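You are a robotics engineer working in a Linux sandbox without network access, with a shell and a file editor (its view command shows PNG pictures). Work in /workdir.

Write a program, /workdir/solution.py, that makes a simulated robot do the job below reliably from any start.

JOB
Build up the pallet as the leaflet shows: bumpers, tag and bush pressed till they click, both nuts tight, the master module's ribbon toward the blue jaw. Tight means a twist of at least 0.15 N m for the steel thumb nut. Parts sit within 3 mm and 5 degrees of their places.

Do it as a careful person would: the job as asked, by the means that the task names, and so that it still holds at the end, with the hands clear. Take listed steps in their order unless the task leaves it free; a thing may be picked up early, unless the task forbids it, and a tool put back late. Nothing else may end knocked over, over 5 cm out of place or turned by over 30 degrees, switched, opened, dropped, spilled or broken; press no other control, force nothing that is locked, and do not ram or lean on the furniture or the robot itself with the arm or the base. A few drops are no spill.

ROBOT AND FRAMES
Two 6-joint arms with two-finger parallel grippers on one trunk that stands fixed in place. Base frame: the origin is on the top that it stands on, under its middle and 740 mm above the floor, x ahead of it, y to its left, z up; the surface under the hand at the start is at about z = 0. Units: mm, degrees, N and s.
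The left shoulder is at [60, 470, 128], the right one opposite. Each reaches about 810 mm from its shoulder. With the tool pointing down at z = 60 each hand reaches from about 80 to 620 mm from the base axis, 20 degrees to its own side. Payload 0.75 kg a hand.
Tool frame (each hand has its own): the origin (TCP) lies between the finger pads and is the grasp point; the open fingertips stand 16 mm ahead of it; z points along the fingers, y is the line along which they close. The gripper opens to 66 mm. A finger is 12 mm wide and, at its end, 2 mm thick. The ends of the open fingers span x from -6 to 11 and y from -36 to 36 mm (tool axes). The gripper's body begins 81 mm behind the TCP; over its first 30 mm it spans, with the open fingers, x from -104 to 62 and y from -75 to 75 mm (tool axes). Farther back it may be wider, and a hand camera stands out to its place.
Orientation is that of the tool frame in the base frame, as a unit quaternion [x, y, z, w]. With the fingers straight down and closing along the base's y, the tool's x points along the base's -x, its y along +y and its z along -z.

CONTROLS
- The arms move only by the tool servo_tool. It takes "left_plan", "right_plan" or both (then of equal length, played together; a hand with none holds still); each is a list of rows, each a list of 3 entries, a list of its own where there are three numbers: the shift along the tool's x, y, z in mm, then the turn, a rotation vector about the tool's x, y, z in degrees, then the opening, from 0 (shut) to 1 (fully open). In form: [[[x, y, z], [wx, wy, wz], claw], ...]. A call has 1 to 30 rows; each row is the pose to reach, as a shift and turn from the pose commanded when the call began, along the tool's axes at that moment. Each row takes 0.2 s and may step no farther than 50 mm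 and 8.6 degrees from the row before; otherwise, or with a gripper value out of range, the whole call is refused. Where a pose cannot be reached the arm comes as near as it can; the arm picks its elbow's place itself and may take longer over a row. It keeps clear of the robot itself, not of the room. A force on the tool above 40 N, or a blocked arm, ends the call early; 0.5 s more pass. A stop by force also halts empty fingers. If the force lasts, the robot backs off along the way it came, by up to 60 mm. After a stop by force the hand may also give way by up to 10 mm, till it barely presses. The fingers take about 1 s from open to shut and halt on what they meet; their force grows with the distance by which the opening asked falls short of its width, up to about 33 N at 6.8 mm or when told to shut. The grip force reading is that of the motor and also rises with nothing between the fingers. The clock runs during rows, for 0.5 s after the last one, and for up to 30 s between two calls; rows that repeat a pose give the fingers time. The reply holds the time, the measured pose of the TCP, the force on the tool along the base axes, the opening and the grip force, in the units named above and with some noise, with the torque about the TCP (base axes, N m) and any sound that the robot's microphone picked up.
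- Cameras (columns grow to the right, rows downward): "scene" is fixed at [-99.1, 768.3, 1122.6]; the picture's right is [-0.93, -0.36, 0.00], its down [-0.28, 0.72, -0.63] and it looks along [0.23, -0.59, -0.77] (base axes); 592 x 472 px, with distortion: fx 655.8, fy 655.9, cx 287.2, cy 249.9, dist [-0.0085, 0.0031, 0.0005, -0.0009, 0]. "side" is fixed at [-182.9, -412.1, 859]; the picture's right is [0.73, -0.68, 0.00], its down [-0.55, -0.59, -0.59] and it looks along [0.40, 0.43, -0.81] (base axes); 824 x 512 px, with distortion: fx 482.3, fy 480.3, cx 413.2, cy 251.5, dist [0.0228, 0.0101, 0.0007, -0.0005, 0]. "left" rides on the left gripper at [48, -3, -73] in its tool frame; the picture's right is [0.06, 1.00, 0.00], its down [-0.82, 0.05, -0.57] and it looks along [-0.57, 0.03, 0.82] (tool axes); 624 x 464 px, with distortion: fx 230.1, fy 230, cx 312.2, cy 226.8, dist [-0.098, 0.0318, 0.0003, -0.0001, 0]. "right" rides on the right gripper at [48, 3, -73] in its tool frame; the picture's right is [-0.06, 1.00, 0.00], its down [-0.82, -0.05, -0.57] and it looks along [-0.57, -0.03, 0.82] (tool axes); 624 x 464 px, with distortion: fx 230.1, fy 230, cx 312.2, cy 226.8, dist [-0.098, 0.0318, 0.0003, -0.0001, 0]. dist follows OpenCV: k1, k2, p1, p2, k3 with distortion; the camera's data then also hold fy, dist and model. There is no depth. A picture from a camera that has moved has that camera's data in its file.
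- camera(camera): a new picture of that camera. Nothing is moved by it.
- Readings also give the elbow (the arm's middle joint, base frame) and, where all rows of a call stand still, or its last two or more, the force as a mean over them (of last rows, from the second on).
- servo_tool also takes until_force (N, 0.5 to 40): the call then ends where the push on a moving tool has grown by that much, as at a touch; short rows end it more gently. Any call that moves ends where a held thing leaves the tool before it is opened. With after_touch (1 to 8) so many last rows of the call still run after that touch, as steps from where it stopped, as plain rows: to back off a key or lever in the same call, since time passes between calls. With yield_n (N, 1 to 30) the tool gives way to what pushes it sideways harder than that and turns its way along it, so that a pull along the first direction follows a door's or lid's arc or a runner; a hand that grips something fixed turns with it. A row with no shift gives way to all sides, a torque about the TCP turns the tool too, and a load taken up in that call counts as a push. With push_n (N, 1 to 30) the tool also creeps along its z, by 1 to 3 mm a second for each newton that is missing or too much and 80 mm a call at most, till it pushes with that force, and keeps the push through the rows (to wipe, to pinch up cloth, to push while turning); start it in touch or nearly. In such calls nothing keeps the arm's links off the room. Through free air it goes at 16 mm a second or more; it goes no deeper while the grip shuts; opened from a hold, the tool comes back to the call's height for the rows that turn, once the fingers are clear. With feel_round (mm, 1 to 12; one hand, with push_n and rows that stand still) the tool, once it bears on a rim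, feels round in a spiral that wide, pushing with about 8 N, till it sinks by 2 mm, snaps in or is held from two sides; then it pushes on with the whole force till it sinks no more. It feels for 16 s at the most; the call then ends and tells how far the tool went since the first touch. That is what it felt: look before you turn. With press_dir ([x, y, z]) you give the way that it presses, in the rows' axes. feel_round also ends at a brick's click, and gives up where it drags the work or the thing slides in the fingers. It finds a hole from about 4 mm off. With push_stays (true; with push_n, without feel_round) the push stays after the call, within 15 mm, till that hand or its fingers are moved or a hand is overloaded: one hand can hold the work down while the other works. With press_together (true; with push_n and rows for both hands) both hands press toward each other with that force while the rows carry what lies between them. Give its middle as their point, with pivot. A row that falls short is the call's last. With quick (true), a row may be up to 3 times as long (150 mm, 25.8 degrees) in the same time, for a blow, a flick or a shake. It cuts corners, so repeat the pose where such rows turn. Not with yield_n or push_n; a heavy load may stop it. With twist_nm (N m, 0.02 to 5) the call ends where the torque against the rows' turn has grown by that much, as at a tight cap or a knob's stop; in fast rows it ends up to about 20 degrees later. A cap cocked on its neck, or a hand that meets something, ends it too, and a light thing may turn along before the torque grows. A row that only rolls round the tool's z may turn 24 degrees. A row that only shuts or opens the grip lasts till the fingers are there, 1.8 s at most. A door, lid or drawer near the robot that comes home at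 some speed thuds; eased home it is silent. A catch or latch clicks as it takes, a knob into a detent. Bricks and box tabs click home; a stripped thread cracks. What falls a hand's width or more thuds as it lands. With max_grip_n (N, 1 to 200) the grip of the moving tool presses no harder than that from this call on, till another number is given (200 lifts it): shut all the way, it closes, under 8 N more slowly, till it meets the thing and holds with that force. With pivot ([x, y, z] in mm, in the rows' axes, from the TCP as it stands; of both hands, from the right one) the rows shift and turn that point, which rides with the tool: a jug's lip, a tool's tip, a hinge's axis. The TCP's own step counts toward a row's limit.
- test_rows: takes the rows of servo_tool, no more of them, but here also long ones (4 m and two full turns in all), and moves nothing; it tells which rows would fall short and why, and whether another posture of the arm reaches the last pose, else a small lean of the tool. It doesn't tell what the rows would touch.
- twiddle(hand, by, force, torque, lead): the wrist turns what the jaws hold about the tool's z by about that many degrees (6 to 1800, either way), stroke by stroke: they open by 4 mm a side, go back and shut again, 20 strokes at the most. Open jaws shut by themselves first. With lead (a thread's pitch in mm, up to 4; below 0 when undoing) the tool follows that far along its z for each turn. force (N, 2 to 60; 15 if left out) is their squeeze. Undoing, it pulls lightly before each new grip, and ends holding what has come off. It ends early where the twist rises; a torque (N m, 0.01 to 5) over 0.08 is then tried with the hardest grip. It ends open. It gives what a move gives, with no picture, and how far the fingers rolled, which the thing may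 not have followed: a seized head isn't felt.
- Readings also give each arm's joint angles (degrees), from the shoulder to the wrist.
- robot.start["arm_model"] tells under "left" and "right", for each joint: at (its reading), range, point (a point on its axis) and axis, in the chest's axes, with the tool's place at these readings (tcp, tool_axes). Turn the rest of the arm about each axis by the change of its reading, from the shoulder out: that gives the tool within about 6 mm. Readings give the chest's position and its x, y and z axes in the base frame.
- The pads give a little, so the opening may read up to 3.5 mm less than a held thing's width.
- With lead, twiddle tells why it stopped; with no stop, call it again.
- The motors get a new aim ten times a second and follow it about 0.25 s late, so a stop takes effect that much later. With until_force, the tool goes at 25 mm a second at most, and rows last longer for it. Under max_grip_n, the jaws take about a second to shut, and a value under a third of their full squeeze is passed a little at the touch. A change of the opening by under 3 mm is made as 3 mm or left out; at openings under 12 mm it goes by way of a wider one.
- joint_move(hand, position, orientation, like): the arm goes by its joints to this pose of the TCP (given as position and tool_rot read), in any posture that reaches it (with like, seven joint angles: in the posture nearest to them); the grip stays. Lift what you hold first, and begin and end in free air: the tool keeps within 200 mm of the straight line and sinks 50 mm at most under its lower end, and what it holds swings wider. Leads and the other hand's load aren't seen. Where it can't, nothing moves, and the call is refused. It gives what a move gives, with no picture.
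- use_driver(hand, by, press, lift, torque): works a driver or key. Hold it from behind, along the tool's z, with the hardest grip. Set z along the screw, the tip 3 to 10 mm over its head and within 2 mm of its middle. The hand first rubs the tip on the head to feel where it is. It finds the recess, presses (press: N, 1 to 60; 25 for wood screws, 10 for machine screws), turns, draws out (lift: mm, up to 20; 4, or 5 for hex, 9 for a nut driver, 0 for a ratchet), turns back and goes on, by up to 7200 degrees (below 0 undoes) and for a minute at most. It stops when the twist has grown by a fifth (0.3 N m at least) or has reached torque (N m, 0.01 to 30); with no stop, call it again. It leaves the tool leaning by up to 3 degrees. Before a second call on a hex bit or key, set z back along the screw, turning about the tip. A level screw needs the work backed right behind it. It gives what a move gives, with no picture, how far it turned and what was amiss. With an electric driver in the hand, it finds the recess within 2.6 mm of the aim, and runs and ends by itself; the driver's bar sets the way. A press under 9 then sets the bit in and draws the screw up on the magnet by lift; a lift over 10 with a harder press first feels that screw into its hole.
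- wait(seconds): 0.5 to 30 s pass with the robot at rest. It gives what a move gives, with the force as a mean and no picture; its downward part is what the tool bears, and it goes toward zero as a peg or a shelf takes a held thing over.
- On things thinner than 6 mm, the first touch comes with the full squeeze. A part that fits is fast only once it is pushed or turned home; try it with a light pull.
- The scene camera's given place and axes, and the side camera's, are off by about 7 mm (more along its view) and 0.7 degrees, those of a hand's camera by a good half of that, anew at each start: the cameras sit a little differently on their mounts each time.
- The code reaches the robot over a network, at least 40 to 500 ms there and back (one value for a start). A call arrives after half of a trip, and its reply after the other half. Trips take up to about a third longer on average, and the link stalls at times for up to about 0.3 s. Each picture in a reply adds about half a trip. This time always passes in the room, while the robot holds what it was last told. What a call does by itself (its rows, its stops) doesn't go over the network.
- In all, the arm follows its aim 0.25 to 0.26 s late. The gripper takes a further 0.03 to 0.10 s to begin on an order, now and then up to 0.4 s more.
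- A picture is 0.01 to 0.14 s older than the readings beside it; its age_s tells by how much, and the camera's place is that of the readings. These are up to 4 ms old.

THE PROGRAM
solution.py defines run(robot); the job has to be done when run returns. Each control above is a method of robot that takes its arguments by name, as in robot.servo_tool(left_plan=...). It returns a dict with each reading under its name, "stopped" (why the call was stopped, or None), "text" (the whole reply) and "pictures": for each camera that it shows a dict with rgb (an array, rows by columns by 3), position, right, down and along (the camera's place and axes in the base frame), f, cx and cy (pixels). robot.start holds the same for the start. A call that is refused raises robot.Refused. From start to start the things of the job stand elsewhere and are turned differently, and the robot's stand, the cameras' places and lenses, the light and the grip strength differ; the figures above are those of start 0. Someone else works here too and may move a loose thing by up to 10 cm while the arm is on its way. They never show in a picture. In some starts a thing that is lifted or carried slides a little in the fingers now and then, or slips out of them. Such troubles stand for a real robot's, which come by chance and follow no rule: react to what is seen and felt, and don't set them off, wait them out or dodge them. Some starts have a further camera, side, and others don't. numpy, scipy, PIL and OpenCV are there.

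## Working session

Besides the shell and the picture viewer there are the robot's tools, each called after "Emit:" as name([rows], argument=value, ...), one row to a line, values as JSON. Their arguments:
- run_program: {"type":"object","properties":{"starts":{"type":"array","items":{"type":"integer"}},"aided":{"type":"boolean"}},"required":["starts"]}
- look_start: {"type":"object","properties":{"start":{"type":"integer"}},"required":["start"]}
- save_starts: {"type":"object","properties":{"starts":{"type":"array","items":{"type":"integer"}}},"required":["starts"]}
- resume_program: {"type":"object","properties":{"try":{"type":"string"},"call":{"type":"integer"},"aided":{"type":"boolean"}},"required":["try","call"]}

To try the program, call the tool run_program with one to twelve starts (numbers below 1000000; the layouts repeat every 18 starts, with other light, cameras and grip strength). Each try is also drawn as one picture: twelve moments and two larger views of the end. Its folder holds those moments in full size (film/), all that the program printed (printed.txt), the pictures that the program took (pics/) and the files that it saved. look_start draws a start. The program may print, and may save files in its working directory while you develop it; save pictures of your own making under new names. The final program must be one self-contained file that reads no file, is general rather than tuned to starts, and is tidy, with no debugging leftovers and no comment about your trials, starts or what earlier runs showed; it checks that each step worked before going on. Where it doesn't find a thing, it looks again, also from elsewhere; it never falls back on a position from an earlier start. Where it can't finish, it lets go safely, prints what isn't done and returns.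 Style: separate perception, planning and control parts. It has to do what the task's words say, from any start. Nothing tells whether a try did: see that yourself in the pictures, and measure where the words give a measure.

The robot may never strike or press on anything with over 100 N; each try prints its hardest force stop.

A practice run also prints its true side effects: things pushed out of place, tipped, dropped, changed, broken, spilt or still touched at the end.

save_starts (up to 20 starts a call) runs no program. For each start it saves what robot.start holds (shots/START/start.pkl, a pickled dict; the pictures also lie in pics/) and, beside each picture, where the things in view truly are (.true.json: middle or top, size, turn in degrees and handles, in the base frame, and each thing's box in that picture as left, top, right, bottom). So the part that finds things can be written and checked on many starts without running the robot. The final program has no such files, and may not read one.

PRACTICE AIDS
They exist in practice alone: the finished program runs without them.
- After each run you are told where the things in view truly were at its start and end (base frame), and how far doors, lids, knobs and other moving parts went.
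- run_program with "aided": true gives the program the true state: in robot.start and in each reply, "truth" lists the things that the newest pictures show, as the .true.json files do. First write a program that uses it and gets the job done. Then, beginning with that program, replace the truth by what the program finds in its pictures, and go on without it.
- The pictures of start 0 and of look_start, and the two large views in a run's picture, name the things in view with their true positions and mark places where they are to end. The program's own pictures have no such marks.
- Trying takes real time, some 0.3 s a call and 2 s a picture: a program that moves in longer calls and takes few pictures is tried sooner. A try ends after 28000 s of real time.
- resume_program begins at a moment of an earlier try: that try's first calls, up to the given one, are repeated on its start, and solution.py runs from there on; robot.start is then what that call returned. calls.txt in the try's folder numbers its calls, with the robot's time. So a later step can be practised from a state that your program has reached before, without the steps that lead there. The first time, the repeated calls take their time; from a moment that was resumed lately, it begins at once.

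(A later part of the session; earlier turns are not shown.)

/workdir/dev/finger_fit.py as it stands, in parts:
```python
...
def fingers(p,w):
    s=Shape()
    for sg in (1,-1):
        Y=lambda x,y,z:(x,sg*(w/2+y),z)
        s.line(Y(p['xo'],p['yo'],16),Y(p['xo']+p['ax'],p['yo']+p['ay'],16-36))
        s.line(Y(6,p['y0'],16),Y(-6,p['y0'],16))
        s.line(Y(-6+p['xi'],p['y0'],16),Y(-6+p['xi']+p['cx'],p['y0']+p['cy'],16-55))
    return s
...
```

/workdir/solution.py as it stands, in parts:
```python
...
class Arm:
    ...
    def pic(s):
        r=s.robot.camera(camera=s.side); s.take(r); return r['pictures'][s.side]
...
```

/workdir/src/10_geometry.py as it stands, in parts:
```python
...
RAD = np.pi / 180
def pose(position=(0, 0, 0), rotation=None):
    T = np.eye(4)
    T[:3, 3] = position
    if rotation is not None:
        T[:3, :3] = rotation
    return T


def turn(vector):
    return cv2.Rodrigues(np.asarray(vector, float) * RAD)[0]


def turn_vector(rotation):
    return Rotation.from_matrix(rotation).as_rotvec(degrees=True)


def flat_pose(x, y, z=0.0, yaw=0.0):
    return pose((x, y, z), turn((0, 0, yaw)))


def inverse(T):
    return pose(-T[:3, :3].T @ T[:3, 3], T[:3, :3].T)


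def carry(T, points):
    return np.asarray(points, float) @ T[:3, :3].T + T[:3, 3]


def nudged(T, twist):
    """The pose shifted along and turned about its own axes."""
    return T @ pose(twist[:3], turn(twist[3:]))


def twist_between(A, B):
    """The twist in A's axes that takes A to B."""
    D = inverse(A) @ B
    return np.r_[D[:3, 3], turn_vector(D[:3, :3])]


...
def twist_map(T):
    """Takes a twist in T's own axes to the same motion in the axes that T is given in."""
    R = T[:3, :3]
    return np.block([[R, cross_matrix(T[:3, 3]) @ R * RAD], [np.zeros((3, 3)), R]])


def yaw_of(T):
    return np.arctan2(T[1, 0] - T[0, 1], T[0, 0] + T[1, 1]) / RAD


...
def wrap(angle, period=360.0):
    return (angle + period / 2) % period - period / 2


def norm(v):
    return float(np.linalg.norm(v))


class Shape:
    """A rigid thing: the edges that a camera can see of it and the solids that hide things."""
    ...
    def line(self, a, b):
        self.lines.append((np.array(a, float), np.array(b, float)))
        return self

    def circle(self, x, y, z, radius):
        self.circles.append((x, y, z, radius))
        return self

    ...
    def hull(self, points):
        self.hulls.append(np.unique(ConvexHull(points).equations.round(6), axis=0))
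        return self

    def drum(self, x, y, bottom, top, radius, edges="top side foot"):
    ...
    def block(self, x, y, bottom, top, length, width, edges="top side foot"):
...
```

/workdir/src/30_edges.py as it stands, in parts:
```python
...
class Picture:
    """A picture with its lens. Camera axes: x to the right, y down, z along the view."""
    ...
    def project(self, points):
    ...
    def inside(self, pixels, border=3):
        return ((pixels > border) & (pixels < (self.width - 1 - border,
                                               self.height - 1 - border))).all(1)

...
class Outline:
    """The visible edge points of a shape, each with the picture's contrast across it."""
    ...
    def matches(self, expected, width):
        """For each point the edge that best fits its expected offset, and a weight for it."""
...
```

View /tmp/a.png

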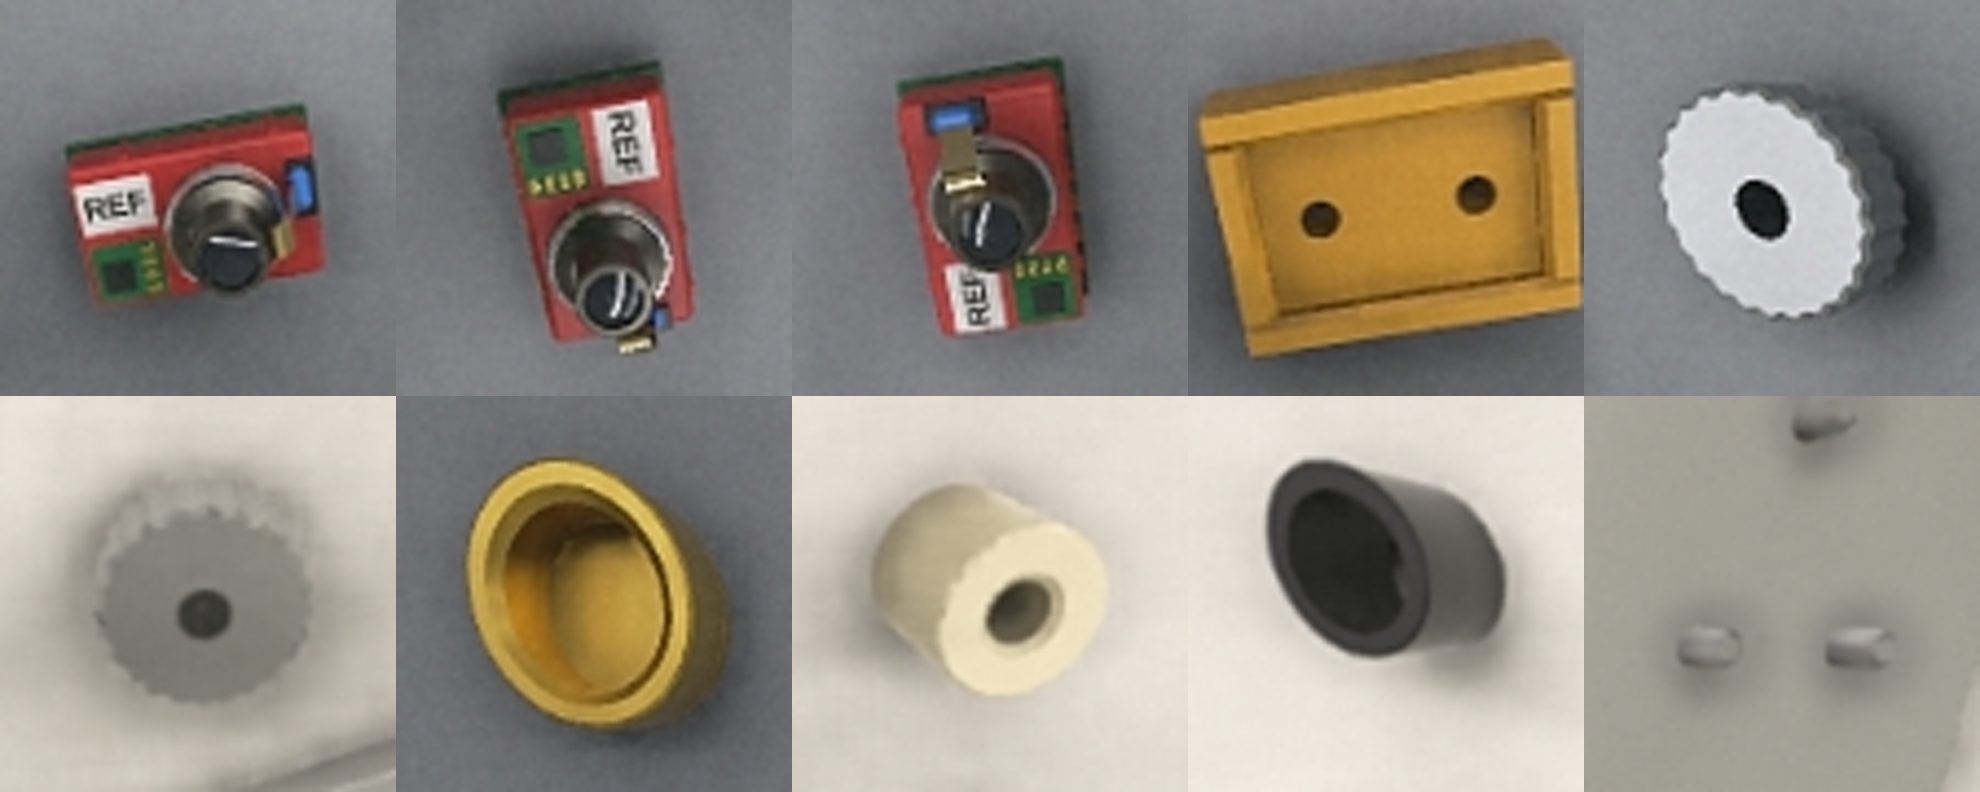

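```bash
cd /workdir; python3 - <<'E'
import re
s=open('src/10_geometry.py').read()
s=s.rstrip('\n')+'''

    def clearance(self, points):
        """About how far each point lies outside the solids."""
        gap = np.full(len(points), np.inf)
        for x, y, bottom, top, radius in self.drums:
            sideways = np.hypot(points[:, 0] - x, points[:, 1] - y) - radius
            gap = np.minimum(gap, np.maximum.reduce([sideways, points[:, 2] - top,
                                                     bottom - points[:, 2]]))
        for planes in self.hulls:
            gap = np.minimum(gap, (points @ planes[:, :3].T + planes[:, 3]).max(1))
        return gap


class Chain:
    """The six moving joints of an arm."""

    JOINTS = [0, 1, 3, 4, 5, 6]

    def __init__(self, model, chest):
        self.rest = np.array(model["at"], float)[self.JOINTS]
        self.limits = np.array(model["range"], float)[self.JOINTS]
        self.points = np.array(model["point"], float)[self.JOINTS] + chest
        axes = np.array(model["axis"], float)[self.JOINTS]
        self.axes = axes / np.linalg.norm(axes, axis=1, keepdims=True)
        self.tool = pose(np.array(model["tcp"]) + chest,
                         Rotation.from_matrix(np.array(model["tool_axes"]).T).as_matrix())
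        self.shoulder = self.points[1]

    def forward(self, angles):
        """The tool's pose, and its twist in base axes for a degree of each joint."""
        R, shift = np.eye(3), np.zeros(3)
        axes, points = np.empty((6, 3)), np.empty((6, 3))
        for k in range(6):
            axes[k], points[k] = R @ self.axes[k], R @ self.points[k] + shift
            R = R @ turn(self.axes[k] * (angles[k] - self.rest[k]))
            shift = points[k] - R @ self.points[k]
        T = pose(shift, R) @ self.tool
        return T, np.vstack([np.cross(axes, T[:3, 3] - points).T * RAD, axes.T])

    def place(self, angles):
        return self.forward(angles)[0]

    def solve(self, goal, angles):
        """The joint angles near the given ones that reach the goal."""
        angles = np.array(angles, float)
        for _ in range(60):
            T, J = self.forward(angles)
            miss = np.r_[goal[:3, 3] - T[:3, 3], turn_vector(goal[:3, :3] @ T[:3, :3].T)]
            step = np.linalg.solve(J.T @ J + 1e-4 * np.eye(6), J.T @ miss)
            size = np.abs(step).max()
            angles += step * min(1.0, 15 / max(size, 1e-9))
            angles[2] = max(angles[2], 16.0)
            if size < 1e-3:
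                break
        return angles

    def heading(self, position):
        return np.arctan2(position[1] - self.shoulder[1], position[0] - self.shoulder[0]) / RAD

    def span(self, position):
        return norm(np.asarray(position)[:2] - self.shoulder[:2])
'''
open('src/10_geometry.py','w').write(s)
E
cat > src/20_models.py <<'E'


# ======================================================================================
# What is known beforehand: the gripper, the pallet and the parts (mm)
# ======================================================================================

DOWN = pose(rotation=np.diag([-1.0, 1.0, -1.0]))
FULL_OPENING = 66.0
TIP_Z = 16.0        # the fingertips along the tool's z
TIP_X = 3.4         # the middle of their ends along the tool's x


def gripper_shape(opening):
    shape = Shape()
    for side in (1, -1):
        def at(x, y, z):
            return x, side * (opening / 2 + y), z
        shape.line(at(8.35, 2.02, 16), at(15.55, 17.79, -20))
        shape.line(at(8.35, -0.08, 16), at(-1.44, -0.08, 16))
        shape.line(at(-1.44, -0.08, 16), at(-21.62, 5.6, -39))
        shape.hull([at(x, y, 16) for x in (8.35, -1.44) for y in (0, 2)]
                   + [at(x, y, -45) for x in (20.5, -23.8) for y in (6.2, 28.7)])
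        shape.hull([at(x, y, -31) for x in (18.5, -20) for y in (4.8, 24)]
                   + [at(x, y, z) for x in (26.5, -35) for y in (6, 42) for z in (-38, -100)])
    return shape


DECK = 12.0         # the pallet's top


def pallet_shape():
    shape = Shape().block(0, 0, 0, DECK - 0.8, 159.6, 159.6)
    for i in (1, -1):
        for j in (1, -1):
            shape.drum(66 * i, 66 * j, DECK, 20, 4, "").circle(66 * i, 66 * j, 21, 2.9)
        shape.drum(58 * i, 0, DECK, 41, 3, "").drum(58 * i, 0, 41, 46.5, 3, "side")
        shape.circle(58 * i, 0, 47.3, 2.7)
    for x in (17, 35):
        shape.drum(x, -58, DECK, 19.5, 2, "").circle(x, -58, 21, 1.15)
    shape.drum(-26, -58, DECK, 15.9, 15.3, "top").drum(0, 58, DECK, 15.9, 14.35, "top")
    return shape.circle(-70, -38, DECK + 0.1, 4.5)
E
cat >> src/30_edges.py <<'E'

    def evidence(self, width):
        """Normal equations for the twist that moves the points onto their edges. Each edge
        may lie a little to one side as a whole, which is left out of the evidence."""
        offset, weight = self.matches(np.zeros(self.count), width)
        weight = weight / max(0.3, width / 2) ** 2
        J = self.jacobian
        members = (self.numbers[:, None] == np.unique(self.numbers)) * weight[:, None]
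        shared = J.T @ members
        scaled = shared / (members.sum(0) + 1 / max(0.15, width / 5) ** 2)
        return (J.T @ (weight[:, None] * J) - scaled @ shared.T,
                J.T @ (weight * offset) - scaled @ (members.T @ offset))

    def support(self):
        """The share of the points that lie on an edge."""
        return float(self.matches(np.zeros(self.count), 1.0)[1].mean()) if self.count else 0.0


class Fit:
    """The pose of a shape in the camera's axes that best suits the picture and a first guess.
    `spread` is the covariance of the guess, as a twist in the shape's axes."""

    FEWEST = 12

    def __init__(self, picture, shape, guess, spread, others=()):
        self.pose, self.information = guess, np.zeros((6, 6))
        self.support, self.count = 0.0, 0
        self.outline = None
        trust = np.linalg.inv(spread)
        if not self._search(picture, shape, spread, others):
            return
        for width in (1.6, 1.0, 0.7, 0.55):
            outline = Outline(picture, shape, self.pose, others, 2 + 2 * width)
            if outline.count < self.FEWEST:
                return
            self.information, pull = outline.evidence(width)
            pull += trust @ twist_between(self.pose, guess)
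            self.pose = nudged(self.pose, np.linalg.solve(self.information + trust, pull))
        self.outline = Outline(picture, shape, self.pose, others, 3)
        self.support, self.count = self.outline.support(), self.outline.count
        self.spread = np.linalg.inv(self.information + trust)
        moved = twist_between(guess, self.pose)
        self.surprise = float(np.sqrt(moved @ trust @ moved))

    def _search(self, picture, shape, spread, others):
        """Tries many poses about the guess, in ever narrower rounds."""
        draws = np.random.default_rng(0).normal(size=(2500, 6))
        draws[0] = 0
        root = np.linalg.cholesky(spread)
        reach = 3.0
        for scale in (1.2, 0.5, 0.22, 0.1):
            outline = Outline(picture, shape, self.pose, others, 3, 4.0)
            if outline.count < self.FEWEST / 2:
                return False
            wander = scale * np.sqrt(((outline.jacobian @ root) ** 2).sum(1).mean())
            if wander < 0.6:
                break
            reach = min(3 * wander + 3, 45)
            outline = Outline(picture, shape, self.pose, others, reach, 4.0)
            blur = max(0.7, wander / 4) / Outline.STEP
            contrast = outline.contrast ** 2 / (outline.contrast ** 2 + 18.0 ** 2)
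            contrast = cv2.GaussianBlur(contrast, (2 * int(2.5 * blur) + 1, 1), blur)
            twists = scale * draws @ root.T
            index = np.rint(twists @ outline.jacobian.T / Outline.STEP).astype(int) + outline.half
            merit = contrast[np.arange(outline.count), index.clip(0, 2 * outline.half)].mean(1)
            merit *= 1 - 0.006 * scale ** 2 * (draws ** 2).sum(1)
            self.pose = nudged(self.pose, twists[merit.argmax()])
        return True


def variances(*deviations):
    return np.diag(np.square(np.array(deviations, float)))
E
cat > src/40_calibration.py <<'E'


# ======================================================================================
# Perception: where the hands truly are
# ======================================================================================

class Calibration:
    """Joint offsets, sag and camera mount of both arms, and the pallet's place, from all
    sightings of the pallet and of the fingers. Near and recent sightings count most."""

    ARM_SPREAD = np.array([2.5, 1.5, 1.5, 4.5, 2.5, 3.5,        # joint offsets
                           0.5, 0.5,                            # sag of shoulder and elbow
                           2.6, 2.6, 5.0, 0.3, 0.3, 0.3])       # camera mount
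    SIZE = len(ARM_SPREAD)
    READING_SPREAD = np.array([0.15, 0.15, 0.2, 0.05, 0.05, 0.05])

    def __init__(self, chains, mounts):
        self.chains, self.mounts = chains, mounts
        self.slots = {side: k * self.SIZE for k, side in enumerate(chains)}
        self.deviation = np.r_[self.ARM_SPREAD, self.ARM_SPREAD, 30, 30, 10]
        self.prior = np.zeros(len(self.deviation))
        self.values = self.prior.copy()
        self.covariance = np.diag(self.deviation ** 2)
        self.sightings = []

    @property
    def pallet(self):
        x, y, yaw = self.values[-3:]
        return flat_pose(x, y, 0, yaw)

    def expect_pallet(self, placed):
        self.prior[-3:] = self.values[-3:] = placed[0, 3], placed[1, 3], yaw_of(placed)

    def _own(self, side):
        return self.values[self.slots[side]:self.slots[side] + self.SIZE]

    def _levers(self, side, angles):
        J = self.chains[side].forward(angles)[1]
        return -J[2, 1:3] / RAD / 300 - (1.5, 1.0)

    def offsets(self, side, angles):
        own = self._own(side)
        offsets = own[:6].copy()
        offsets[1:3] += own[6:8] * self._levers(side, angles)
        return offsets

    def tool(self, side, angles):
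        return self.chains[side].place(angles + self.offsets(side, angles))

    def mount(self, side):
        return nudged(self.mounts[side], self._own(side)[8:])

    def camera(self, side, angles):
        return self.tool(side, angles) @ self.mount(side)

    def predict(self, side, angles):
        """The pallet (the tool, if no angles are given) in the camera's axes, how its twist
        depends on the values, and how it depends on a twist of the tool."""
        slot, rates = self.slots[side], np.zeros((6, len(self.values)))
        if angles is None:
            seen, by_tool = inverse(self.mount(side)), np.zeros((6, 6))
        else:
            T, J = self.chains[side].forward(angles + self.offsets(side, angles))
            seen = inverse(T @ self.mount(side)) @ self.pallet
            by_tool = -twist_map(inverse(self.pallet) @ pose(T[:3, 3]))
            rates[:, slot:slot + 6] = by_tool @ J
            rates[:, slot + 6:slot + 8] = by_tool @ J[:, 1:3] * self._levers(side, angles)
            rates[:3, -3:-1] = self.pallet[:2, :3].T
            rates[5, -1] = 1
        rates[:, slot + 8:slot + 14] = -twist_map(inverse(seen))
        return seen, rates, by_tool

    def expectation(self, side, angles, looseness=3.0):
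        """A first guess and its covariance for a Fit of the pallet or of the fingers."""
        seen, rates, by_tool = self.predict(side, angles)
        noise = by_tool @ np.diag((looseness * self.READING_SPREAD) ** 2) @ by_tool.T
        return seen, rates @ self.covariance @ rates.T + noise + 1e-4 * np.eye(6)

    def add(self, side, angles, fit):
        self.sightings.append((side, angles, fit.pose, fit.information))
        for _ in range(3 if len(self.sightings) < 16 else 1):
            self._improve()

    def _improve(self):
        normal = np.diag(1 / self.deviation ** 2)
        pull = normal @ (self.prior - self.values)
        latest, age = {}, dict.fromkeys(self.chains, 0)
        for side, angles, measured, information in reversed(self.sightings):
            seen, rates, by_tool = self.predict(side, angles)
            noise = variances(0.1, 0.1, 0.1, 0.03, 0.03, 0.03)
            if angles is not None:
                apart = norm((angles - latest.setdefault(side, angles))[:5]) / 15
                age[side] += 1
                grown = 1 + apart ** 2 + age[side] / 8
                noise = by_tool @ np.diag(grown * self.READING_SPREAD ** 2) @ by_tool.T
            weight = np.linalg.solve(np.eye(6) + information @ noise, information)
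            miss = twist_between(seen, measured)
            if len(self.sightings) > 8 and (angles is None or age[side] > 1):
                weight = weight / max(1.0, miss @ weight @ miss / 30)
            normal += rates.T @ weight @ rates
            pull += rates.T @ weight @ miss
        self.covariance = np.linalg.inv(normal)
        self.values += self.covariance @ pull
E
cat > src/60_arm.py <<'E'


# ======================================================================================
# Control: one arm
# ======================================================================================

def hand_pose(position, yaw):
    """The tool pointing down; at yaw 0 its camera looks ahead."""
    return flat_pose(*position, yaw) @ DOWN


class Arm:
    """Moves the tool to true poses. Each joint trails its aim by an amount that depends on
    the way it last went, so the aim is set joint by joint, with that play taken up."""

    ROW_MM, ROW_DEG = 46.0, 8.0

    def __init__(self, robot, side, chain, calibration):
        self.robot, self.side, self.chain, self.calibration = robot, side, chain, calibration
        self.opening = FULL_OPENING
        self.read(robot.start)
        self.aim = self.angles.copy()
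        self.bias = np.zeros(6)

    # ---- readings

    def read(self, reply):
        side = self.side
        self.reply = reply
        told = np.array(reply[side + "_joint angles"], float)[Chain.JOINTS]
        T, J = self.chain.forward(told)
        rotation = Rotation.from_quat(reply[side + "_tool_rot"]).as_matrix()
        miss = np.r_[reply[side + "_position"] - T[:3, 3], turn_vector(rotation @ T[:3, :3].T)]
        weight = np.array([1, 1, 1, 1.5, 1.5, 1.5])[:, None]
        self.angles = told + np.linalg.solve(J.T @ (weight * J) + 2 * np.eye(6),
                                             (weight * J).T @ miss)
        self.width = float(reply[side + "_gripper_width"])
        self.grip_force = float(reply[side + "_gripper_force"])
        self.force = np.array(reply[side + "_wrist_force"], float)
        self.torque = np.array(reply[side + "_torque"], float)
        return reply

    @property
    def tool(self):
        return self.calibration.tool(self.side, self.angles)

    def angles_for(self, goal, near):
        """The readings at which the tool is truly at the goal."""
        offsets = self.calibration.offsets(self.side, near)
        true = self.chain.solve(goal, near + offsets)
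        return true - self.calibration.offsets(self.side, true - offsets)

    # ---- the joints' play

    def play(self, angles):
        """How far each joint stands from its aim when it rises, and when it falls."""
        shoulder, elbow = -self.chain.forward(angles)[1][2, 1:3] / RAD / 300
        rising = np.array([-0.18, 0.12 * shoulder - 0.15, -0.1, -0.18, -0.3, -0.25])
        falling = np.array([0.15, 1.58 * shoulder + 0.1, 0.9 * elbow, 0.2, 0.25, 0.2])
        return rising + self.bias, falling + self.bias

    def learn_play(self, before):
        rising, falling = self.play(self.angles)
        lag, went = self.angles - self.aim, self.angles - before
        edge = np.where(went > 0, rising, falling)
        moved = np.abs(went) > (0.1, 0.25, 0.25, 0.4, 0.4, 0.4)
        self.bias += 0.7 * np.where(moved, lag - edge, lag - np.clip(lag, rising, falling))

    def resync(self):
        """After the robot has changed its aim by itself."""
        self.bias[:] = 0
        self.aim = self.angles - np.mean(self.play(self.angles), axis=0)

    # ---- moving

    def send(self, aims, **options):
        """Plays a list of joint aims as rows."""
        claw = float(np.clip(self.opening / FULL_OPENING, 0, 1))
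        steps, last = [], self.aim
        for aim in aims:
            step = twist_between(self.chain.place(last), self.chain.place(aim))
            count = int(max(norm(step[:3]) / self.ROW_MM, norm(step[3:]) / self.ROW_DEG)) + 1
            steps += [last + (aim - last) * (k + 1) / count for k in range(count)]
            last = aim
        for first in range(0, len(steps), 30):
            origin, before = self.chain.place(self.aim), self.angles
            twists = [twist_between(origin, self.chain.place(aim))
                      for aim in steps[first:first + 30]]
            rows = [[t[:3].tolist(), t[3:].tolist(), claw] for t in twists]
            reply = self.read(self.robot.servo_tool(**{self.side + "_plan": rows}, **options))
            self.aim = steps[first:first + 30][-1]
            if reply["stopped"] or any("out of reach" in key for key in reply):
                self.resync()
                return False
        return True

    def aims_along(self, path, ignore):
        """Aims that lead the joints through a list of readings; the first takes up play."""
        aims, here, aim = [], self.angles, self.aim
        for angles in path:
            change = angles - here
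            going = np.abs(change) > ignore
            lag = np.where(change > 0, *self.play(angles))
            if not aims:
                aims.append(np.where(going, here - lag, aim))
            here = np.where(going, angles, here)
            aim = np.where(going, angles - lag, aim)
            aims.append(aim)
        return aims

    def path_to(self, goals, speed):
        """Readings along straight lines through the goals, with the wrist kept in range."""
        path, start, angles = [], self.tool, self.angles
        for goal in goals:
            ends = []
            for T in (start, goal):
                yaw = yaw_of(T @ DOWN)
                lean = turn_vector(T[:3, :3] @ hand_pose((0, 0, 0), yaw)[:3, :3].T)
                ends.append(np.r_[T[:3, 3], lean, wrap(yaw - self.chain.heading(T[:3, 3]))])
            change = twist_between(start, goal)
            count = int(max(norm(change[:3]) / speed, norm(change[3:]) / 6.0,
                            abs(ends[1][6] - ends[0][6]) / 7.0)) + 1
            for k in range(count):
                mix = ends[0] + (ends[1] - ends[0]) * (k + 1) / count
                T = hand_pose(mix[:3], mix[6] + self.chain.heading(mix[:3]))
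                angles = self.angles_for(pose(mix[:3], turn(mix[3:6]) @ T[:3, :3]), angles)
                path.append(angles)
            start = goal
        return path

    def move(self, *goals, speed=30.0, opening=None, rest=1):
        """Goes through the goals in free air; tells whether nothing stopped the arm."""
        if opening is not None:
            self.opening = opening
        path = self.path_to(goals, speed)
        before = path[-2] if len(path) > 1 else self.angles
        aims = self.aims_along(path, (0.02, 0.04, 0.04, 0.1, 0.1, 0.1))
        done = self.send(aims + aims[-1:] * rest)
        if done:
            self.learn_play(before)
        return done
E
cat > dev/build.sh <<'E'
#!/bin/bash
# build.sh main_file : solution.py = sources + given main
cd /workdir; cat src/[0-8]*.py $@ > solution.py; python3 -c "import ast;ast.parse(open('solution.py').read())"
E
chmod +x dev/build.sh
cat > dev/common.py <<'E'

import pickle, time
np.set_printoptions(precision=2, suppress=True, linewidth=200)
def setup(robot):
    s=robot.start; chest=np.array([0,0,128.])
    chains={h:Chain(s['arm_model'][h],chest) for h in ('left','right')}
    mounts={h:inverse(pose(s[h+'_position'],Rotation.from_quat(s[h+'_tool_rot']).as_matrix()))@Picture(s['pictures'][h]).given for h in chains}
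    cal=Calibration(chains,mounts)
    return cal,{h:Arm(robot,h,chains[h],cal) for h in chains}
PAL=pallet_shape()
def snap(A): return A.robot.camera(camera=A.side)['pictures'][A.side]
def see_fingers(A,pic):
    f=Fit(pic,gripper_shape(A.width),*A.calibration.expectation(A.side,None))
    if f.support>.5: A.calibration.add(A.side,None,f)
    return f
def see_pallet(A,pic,extra=[]):
    cal=A.calibration; others=[(gripper_shape(A.width),inverse(cal.mount(A.side)),1.0)]+extra
    g,sp=cal.expectation(A.side,A.angles); f=Fit(pic,PAL,g,sp,others)
    if f.count:
        tc=inverse(cal.mount(A.side)); d=twist_between(inverse(g)@tc,inverse(f.pose)@tc)
        print(A.side,'pallet support %.2f n %d surprise %.1f'%(f.support,f.count,f.surprise),d)
    if f.support>.45: cal.add(A.side,A.angles,f)
    return f
def dev_find_pallet(A,pic):
    cam=A.calibration.camera(A.side,A.angles)
    m=cv2.morphologyEx((pic.smooth.max(2)<105).astype(np.uint8),cv2.MORPH_CLOSE,np.ones((7,7))); best=None
    g=np.stack(np.meshgrid(np.arange(-95,96,10),np.arange(-95,96,10),[12]),-1).reshape(-1,3); ins=np.abs(g[:,:2]).max(1)<80
    for dx in np.arange(200,340,8):
        for dy in np.arange(-60,60,8)+A.tool[1,3]:
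            for yaw in np.arange(-106,-73,4):
                T=inverse(cam)@flat_pose(dx,dy,0,yaw); u=np.round(pic.project(carry(T,g))).astype(int)
                ok=pic.inside(u)&(u[:,1]<190); e=(m[u[ok,1],u[ok,0]]>0)==ins[ok]; sc=e.sum()-2*(~e).sum()
                if best is None or sc>best[0]: best=(sc,T)
    others=[(gripper_shape(A.width),inverse(A.calibration.mount(A.side)),1.0)]
    f=Fit(pic,PAL,best[1],variances(5,5,6,3,3,2.5),others); f=Fit(pic,PAL,f.pose,variances(2,2,3,1.5,1.5,1),others)
    print('found pallet',f.support,f.count)
    if not any(s[1] is not None for s in A.calibration.sightings): A.calibration.expect_pallet(cam@f.pose)
    A.calibration.add(A.side,A.angles,f)
def lean(T,v): return pose(T[:3,3],turn(v)@T[:3,:3])
def dev_calibrate(A,c):
    see_fingers(A,Picture(A.robot.start['pictures'][A.side]))
    A.move(hand_pose((c[0]+15,c[1],140),0),rest=2); pic=Picture(snap(A)); dev_find_pallet(A,pic)
    c=A.calibration.pallet[:3,3]; h=A.chain.heading(c); u=turn((0,0,h))[:,0]; v=turn((0,0,h))[:,1]
    for p,yaw,l in ((c-u*60+(0,0,130),h,-v*20),(c+(0,0,110),h+90,u*18),(c+u*10+(0,0,100),h-90,-u*18),(c-u*20+(0,0,100),h+150,v*5)):
        A.move(lean(hand_pose(p,yaw),l),rest=2); pic=Picture(snap(A)); see_pallet(A,pic); 
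    print(A.side,A.calibration._own(A.side),A.calibration.values[-3:])
E
cat > dev/exp7.py <<'E'
def run(robot):
    cal,arms=setup(robot); log=[]; mv=[]
    truth=robot.start['truth']; truth=truth['things'] if isinstance(truth,dict) else truth
    ctr={h:np.mean([t['centre'] for t in truth if (t['centre'][1]>np.mean([u['centre'][1] for u in truth])+30)==(h=='left')],0) for h in arms}
    c=(ctr['left']+ctr['right'])/2; c[0]=265
    for h,A in arms.items(): A.move(hand_pose((ctr[h][0]+30,ctr[h][1],200),0))
    rng=np.random.default_rng(1)
    for h,A in arms.items():
        see_fingers(A,Picture(snap(A)))
        dev_calibrate(A,c)
        for k in range(4):
            goal=hand_pose(cal.pallet[:3,3]+(rng.uniform(-60,30),rng.uniform(-10,60)*(1 if h=='left' else -1),80),rng.uniform(-60,60))
            A.move(pose((0,0,25))@goal); A.move(goal,speed=12)
            for i in range(7):
                e=A.tool[:3,3]-goal[:3,3]; print(h,k,i,e,twist_between(goal,A.tool)[3:],'bias',A.bias)
                q0,a0=A.angles,A.aim; A.move(goal,rest=0); mv.append((h,q0,a0,A.angles,A.aim,A.angles_for(goal,A.angles)))
        def shot(p,yaw,l=0):
            A.move(lean(hand_pose(p,yaw),turn((0,0,yaw))[:,1]*l),rest=2); d=snap(A); log.append(dict(side=h,q=A.angles,pic=d,w=A.width,cam=cal.camera(h,A.angles),mount=cal.mount(h)))
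        A.move(hand_pose(ctr[h]+(0,0,130),0))
        shot(ctr[h]+(20,0,160),0)
        hd=A.chain.heading(ctr[h])
        for yaw in (hd-120,hd-60,hd,hd+60,hd+120):
            u=turn((0,0,yaw))[:,0]
            shot(ctr[h]*(1,1,0)+u*45+(0,0,70),yaw)
            if abs(yaw-hd)<100: shot(ctr[h]*(1,1,0)+u*(5)+(0,0,62),yaw,-28)
        A.move(hand_pose((ctr[h][0]+30,ctr[h][1],200),0))
    pickle.dump(dict(log=log,mv=mv,truth=truth),open('log.pkl','wb'))
E
dev/build.sh dev/common.py dev/exp7.py
```

```text
(no output)
```

Emit:
run_program(starts=[0], aided=true)

```text
start 0: the program ran to its end; ended at 237 s after 142 calls; force stops 0; side effects: none; picture: runs/007_start0/film.png
truly, at the start (base frame, mm): switch target middle [201.0, -188.0, 10.0], turned 17.0 degrees; spacer pillar middle [269.0, 376.0, 14.0], turned -70.0 degrees; spacer pillar middle [249.0, -346.0, 14.0], turned -73.0 degrees; nest plate middle [352.0, 331.0, 13.0], turned -70.0 degrees; nest insert middle [269.0, -183.0, 11.0], turned -73.0 degrees; jaw block middle [290.0, -249.0, 15.0], turned -73.0 degrees; master module middle [310.0, -313.0, 18.0], turned 107.0 degrees; lens sleeve middle [313.0, 254.0, 16.0], turned -70.0 degrees; corner bumper middle [208.0, 354.0, 11.0], turned -70.0 degrees; corner bumper middle [187.0, -365.0, 11.0], turned -73.0 degrees; corner bumper middle [228.0, 299.0, 11.0], turned -70.0 degrees; corner bumper middle [170.0, -309.0, 11.0], turned -73.0 degrees; steel thumb nut middle [289.0, 320.0, 12.0], turned -70.0 degrees; steel thumb nut middle [232.0, -288.0, 12.0], turned -73.0 degrees; data tag middle [249.0, 241.0, 11.0], turned -70.0 degrees; sleeve bush middle [152.0, -250.0, 11.0], turned -73.0 degrees
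truly, at the end (base frame, mm): switch target middle [201.0, -188.0, 10.0], turned 17.0 degrees; spacer pillar middle [269.0, 376.0, 14.0], turned -70.0 degrees; spacer pillar middle [249.0, -346.0, 14.0], turned -73.0 degrees; nest plate middle [352.0, 331.0, 13.0], turned -70.0 degrees; nest insert middle [269.0, -183.0, 11.0], turned -73.0 degrees; jaw block middle [290.0, -249.0, 15.0], turned -73.0 degrees; master module middle [310.0, -313.0, 18.0], turned 107.0 degrees; lens sleeve middle [313.0, 254.0, 16.0], turned -70.0 degrees; corner bumper middle [208.0, 354.0, 11.0], turned -70.0 degrees; corner bumper middle [187.0, -365.0, 11.0], turned -73.0 degrees; corner bumper middle [228.0, 299.0, 11.0], turned -70.0 degrees; corner bumper middle [170.0, -309.0, 11.0], turned -73.0 degrees; steel thumb nut middle [289.0, 320.0, 12.0], turned -70.0 degrees; steel thumb nut middle [232.0, -288.0, 12.0], turned -73.0 degrees; data tag middle [249.0, 241.0, 11.0], turned -70.0 degrees; sleeve bush middle [152.0, -250.0, 11.0], turned -73.0 degrees
-0.16  0.25]
right 0 1 [ 0.03 -0.61  4.08] [-0.33 -0.09 -0.11] bias [ 0.1  -0.84 -0.09 -0.55 -0.06  0.25]
right 0 2 [ 1.12  1.95 -2.85] [ 0.03  0.04 -0.21] bias [ 0.07 -0.41 -0.39 -0.55 -0.06  0.25]
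right 0 3 [-0.61 -1.5   2.61] [-0.04  0.03 -0.24] bias [ 0.06 -0.75 -0.2  -0.55 -0.06  0.07]
right 0 4 [ 0.67  1.36 -2.13] [ 0.23 -0.02  0.19] bias [ 0.06 -0.36 -0.54 -0.55  0.05  0.2 ]
right 0 5 [ 0.03 -0.25  1.9 ] [-0.16 -0.03  0.02] bias [ 0.06 -0.54 -0.51 -0.55  0.09  0.22]
right 0 6 [ 0.03 -0.13 -2.14] [ 0.18 -0.01 -0.13] bias [ 0.06 -0.38 -0.47 -0.55  0.09  0.22]
right 1 0 [ 0.08 -2.07 -1.53] [0.09 0.01 0.07] bias [ 0.13 -0.23 -0.49 -0.49  0.23  0.44]
right 1 1 [ 0.57 -1.28  0.9 ] [ 0.28  0.02 -0.32] bias [ 0.06 -0.25 -0.57 -0.49  0.53  0.44]
right 1 2 [ 0.52 -1.09 -3.36] [ 0.01 -0.05 -0.42] bias [ 0.   -0.25 -0.1  -0.49  0.07  0.1 ]
right 1 3 [-0.65 -0.   -0.03] [ 0.12 -0.03  0.11] bias [ 0.06 -0.25 -0.13 -0.49  0.16  0.24]
right 1 4 [ 0.72 -0.38 -2.5 ] [0.3  0.02 0.15] bias [ 0.01 -0.   -0.19 -0.49  0.19  0.3 ]
right 1 5 [0.17 1.11 7.05] [-0.95 -0.26 -0.08] bias [ 0.05 -0.59 -0.19 -0.49  0.19  0.3 ]
right 1 6 [ 0.44  0.12 -2.24] [ 0.05 -0.05 -0.3 ] bias [ 0.05 -0.45 -0.12 -0.49  0.02  0.3 ]
right 2 0 [-0.42 -0.07 -4.16] [ 0.07  0.31 -0.25] bias [ 0.02 -0.51 -0.16 -0.43  0.18 -0.07]
right 2 1 [0.97 2.03 3.  ] [-0.29 -0.49  0.28] bias [ 0.02 -0.59 -0.46 -0.43  0.15  0.15]
right 2 2 [-0.72 -0.84 -2.47] [ 0.55  0.43 -0.11] bias [ 0.02 -0.3  -0.6  -0.43  0.5   0.18]
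right 2 3 [-0.58  0.65  3.06] [-0.1 -0.2 -0.2] bias [ 0.1  -0.47 -0.74 -0.47  0.66  0.18]
right 2 4 [-0.1  -1.14 -3.31] [ 0.04  0.09 -0.14] bias [ 0.06 -0.45 -0.31 -0.47  0.28  0.18]
right 2 5 [-0.09  0.25 -1.79] [-0.18  0.18 -0.11] bias [ 0.01 -0.45 -0.25 -0.47  0.13  0.  ]
right 2 6 [-0.07  1.13  5.17] [-0.42 -0.61 -0.08] bias [ 0.06 -0.86 -0.25 -0.47  0.04  0.  ]
right 3 0 [ 0.51  0.95 -3.9 ] [ 0.05  0.68 -0.33] bias [-0.02 -0.25 -0.56 -0.47  0.38  0.02]
right 3 1 [0.05 0.5  2.83] [-0.17 -0.67  0.21] bias [-0.02 -0.62 -0.33 -0.47  0.04  0.15]
right 3 2 [-0.19  0.77 -2.32] [-0.05  0.41 -0.07] bias [-0.02 -0.25 -0.62 -0.47  0.24  0.15]
right 3 3 [-1.24  0.56  1.84] [-0.06 -0.5  -0.29] bias [ 0.1  -0.55 -0.37 -0.47 -0.06  0.15]
right 3 4 [ 1.16 -0.47 -1.53] [0.26 0.58 0.16] bias [ 0.04 -0.2  -0.75 -0.47  0.41  0.15]
right 3 5 [-0.29 -0.1   3.07] [-0.29 -0.42 -0.17] bias [-0.   -0.57 -0.56 -0.47  0.26 -0.05]
right 3 6 [ 1.1  -0.35 -2.77] [0.2  0.27 0.22] bias [-0.06 -0.3  -0.62 -0.47  0.26  0.08]
```

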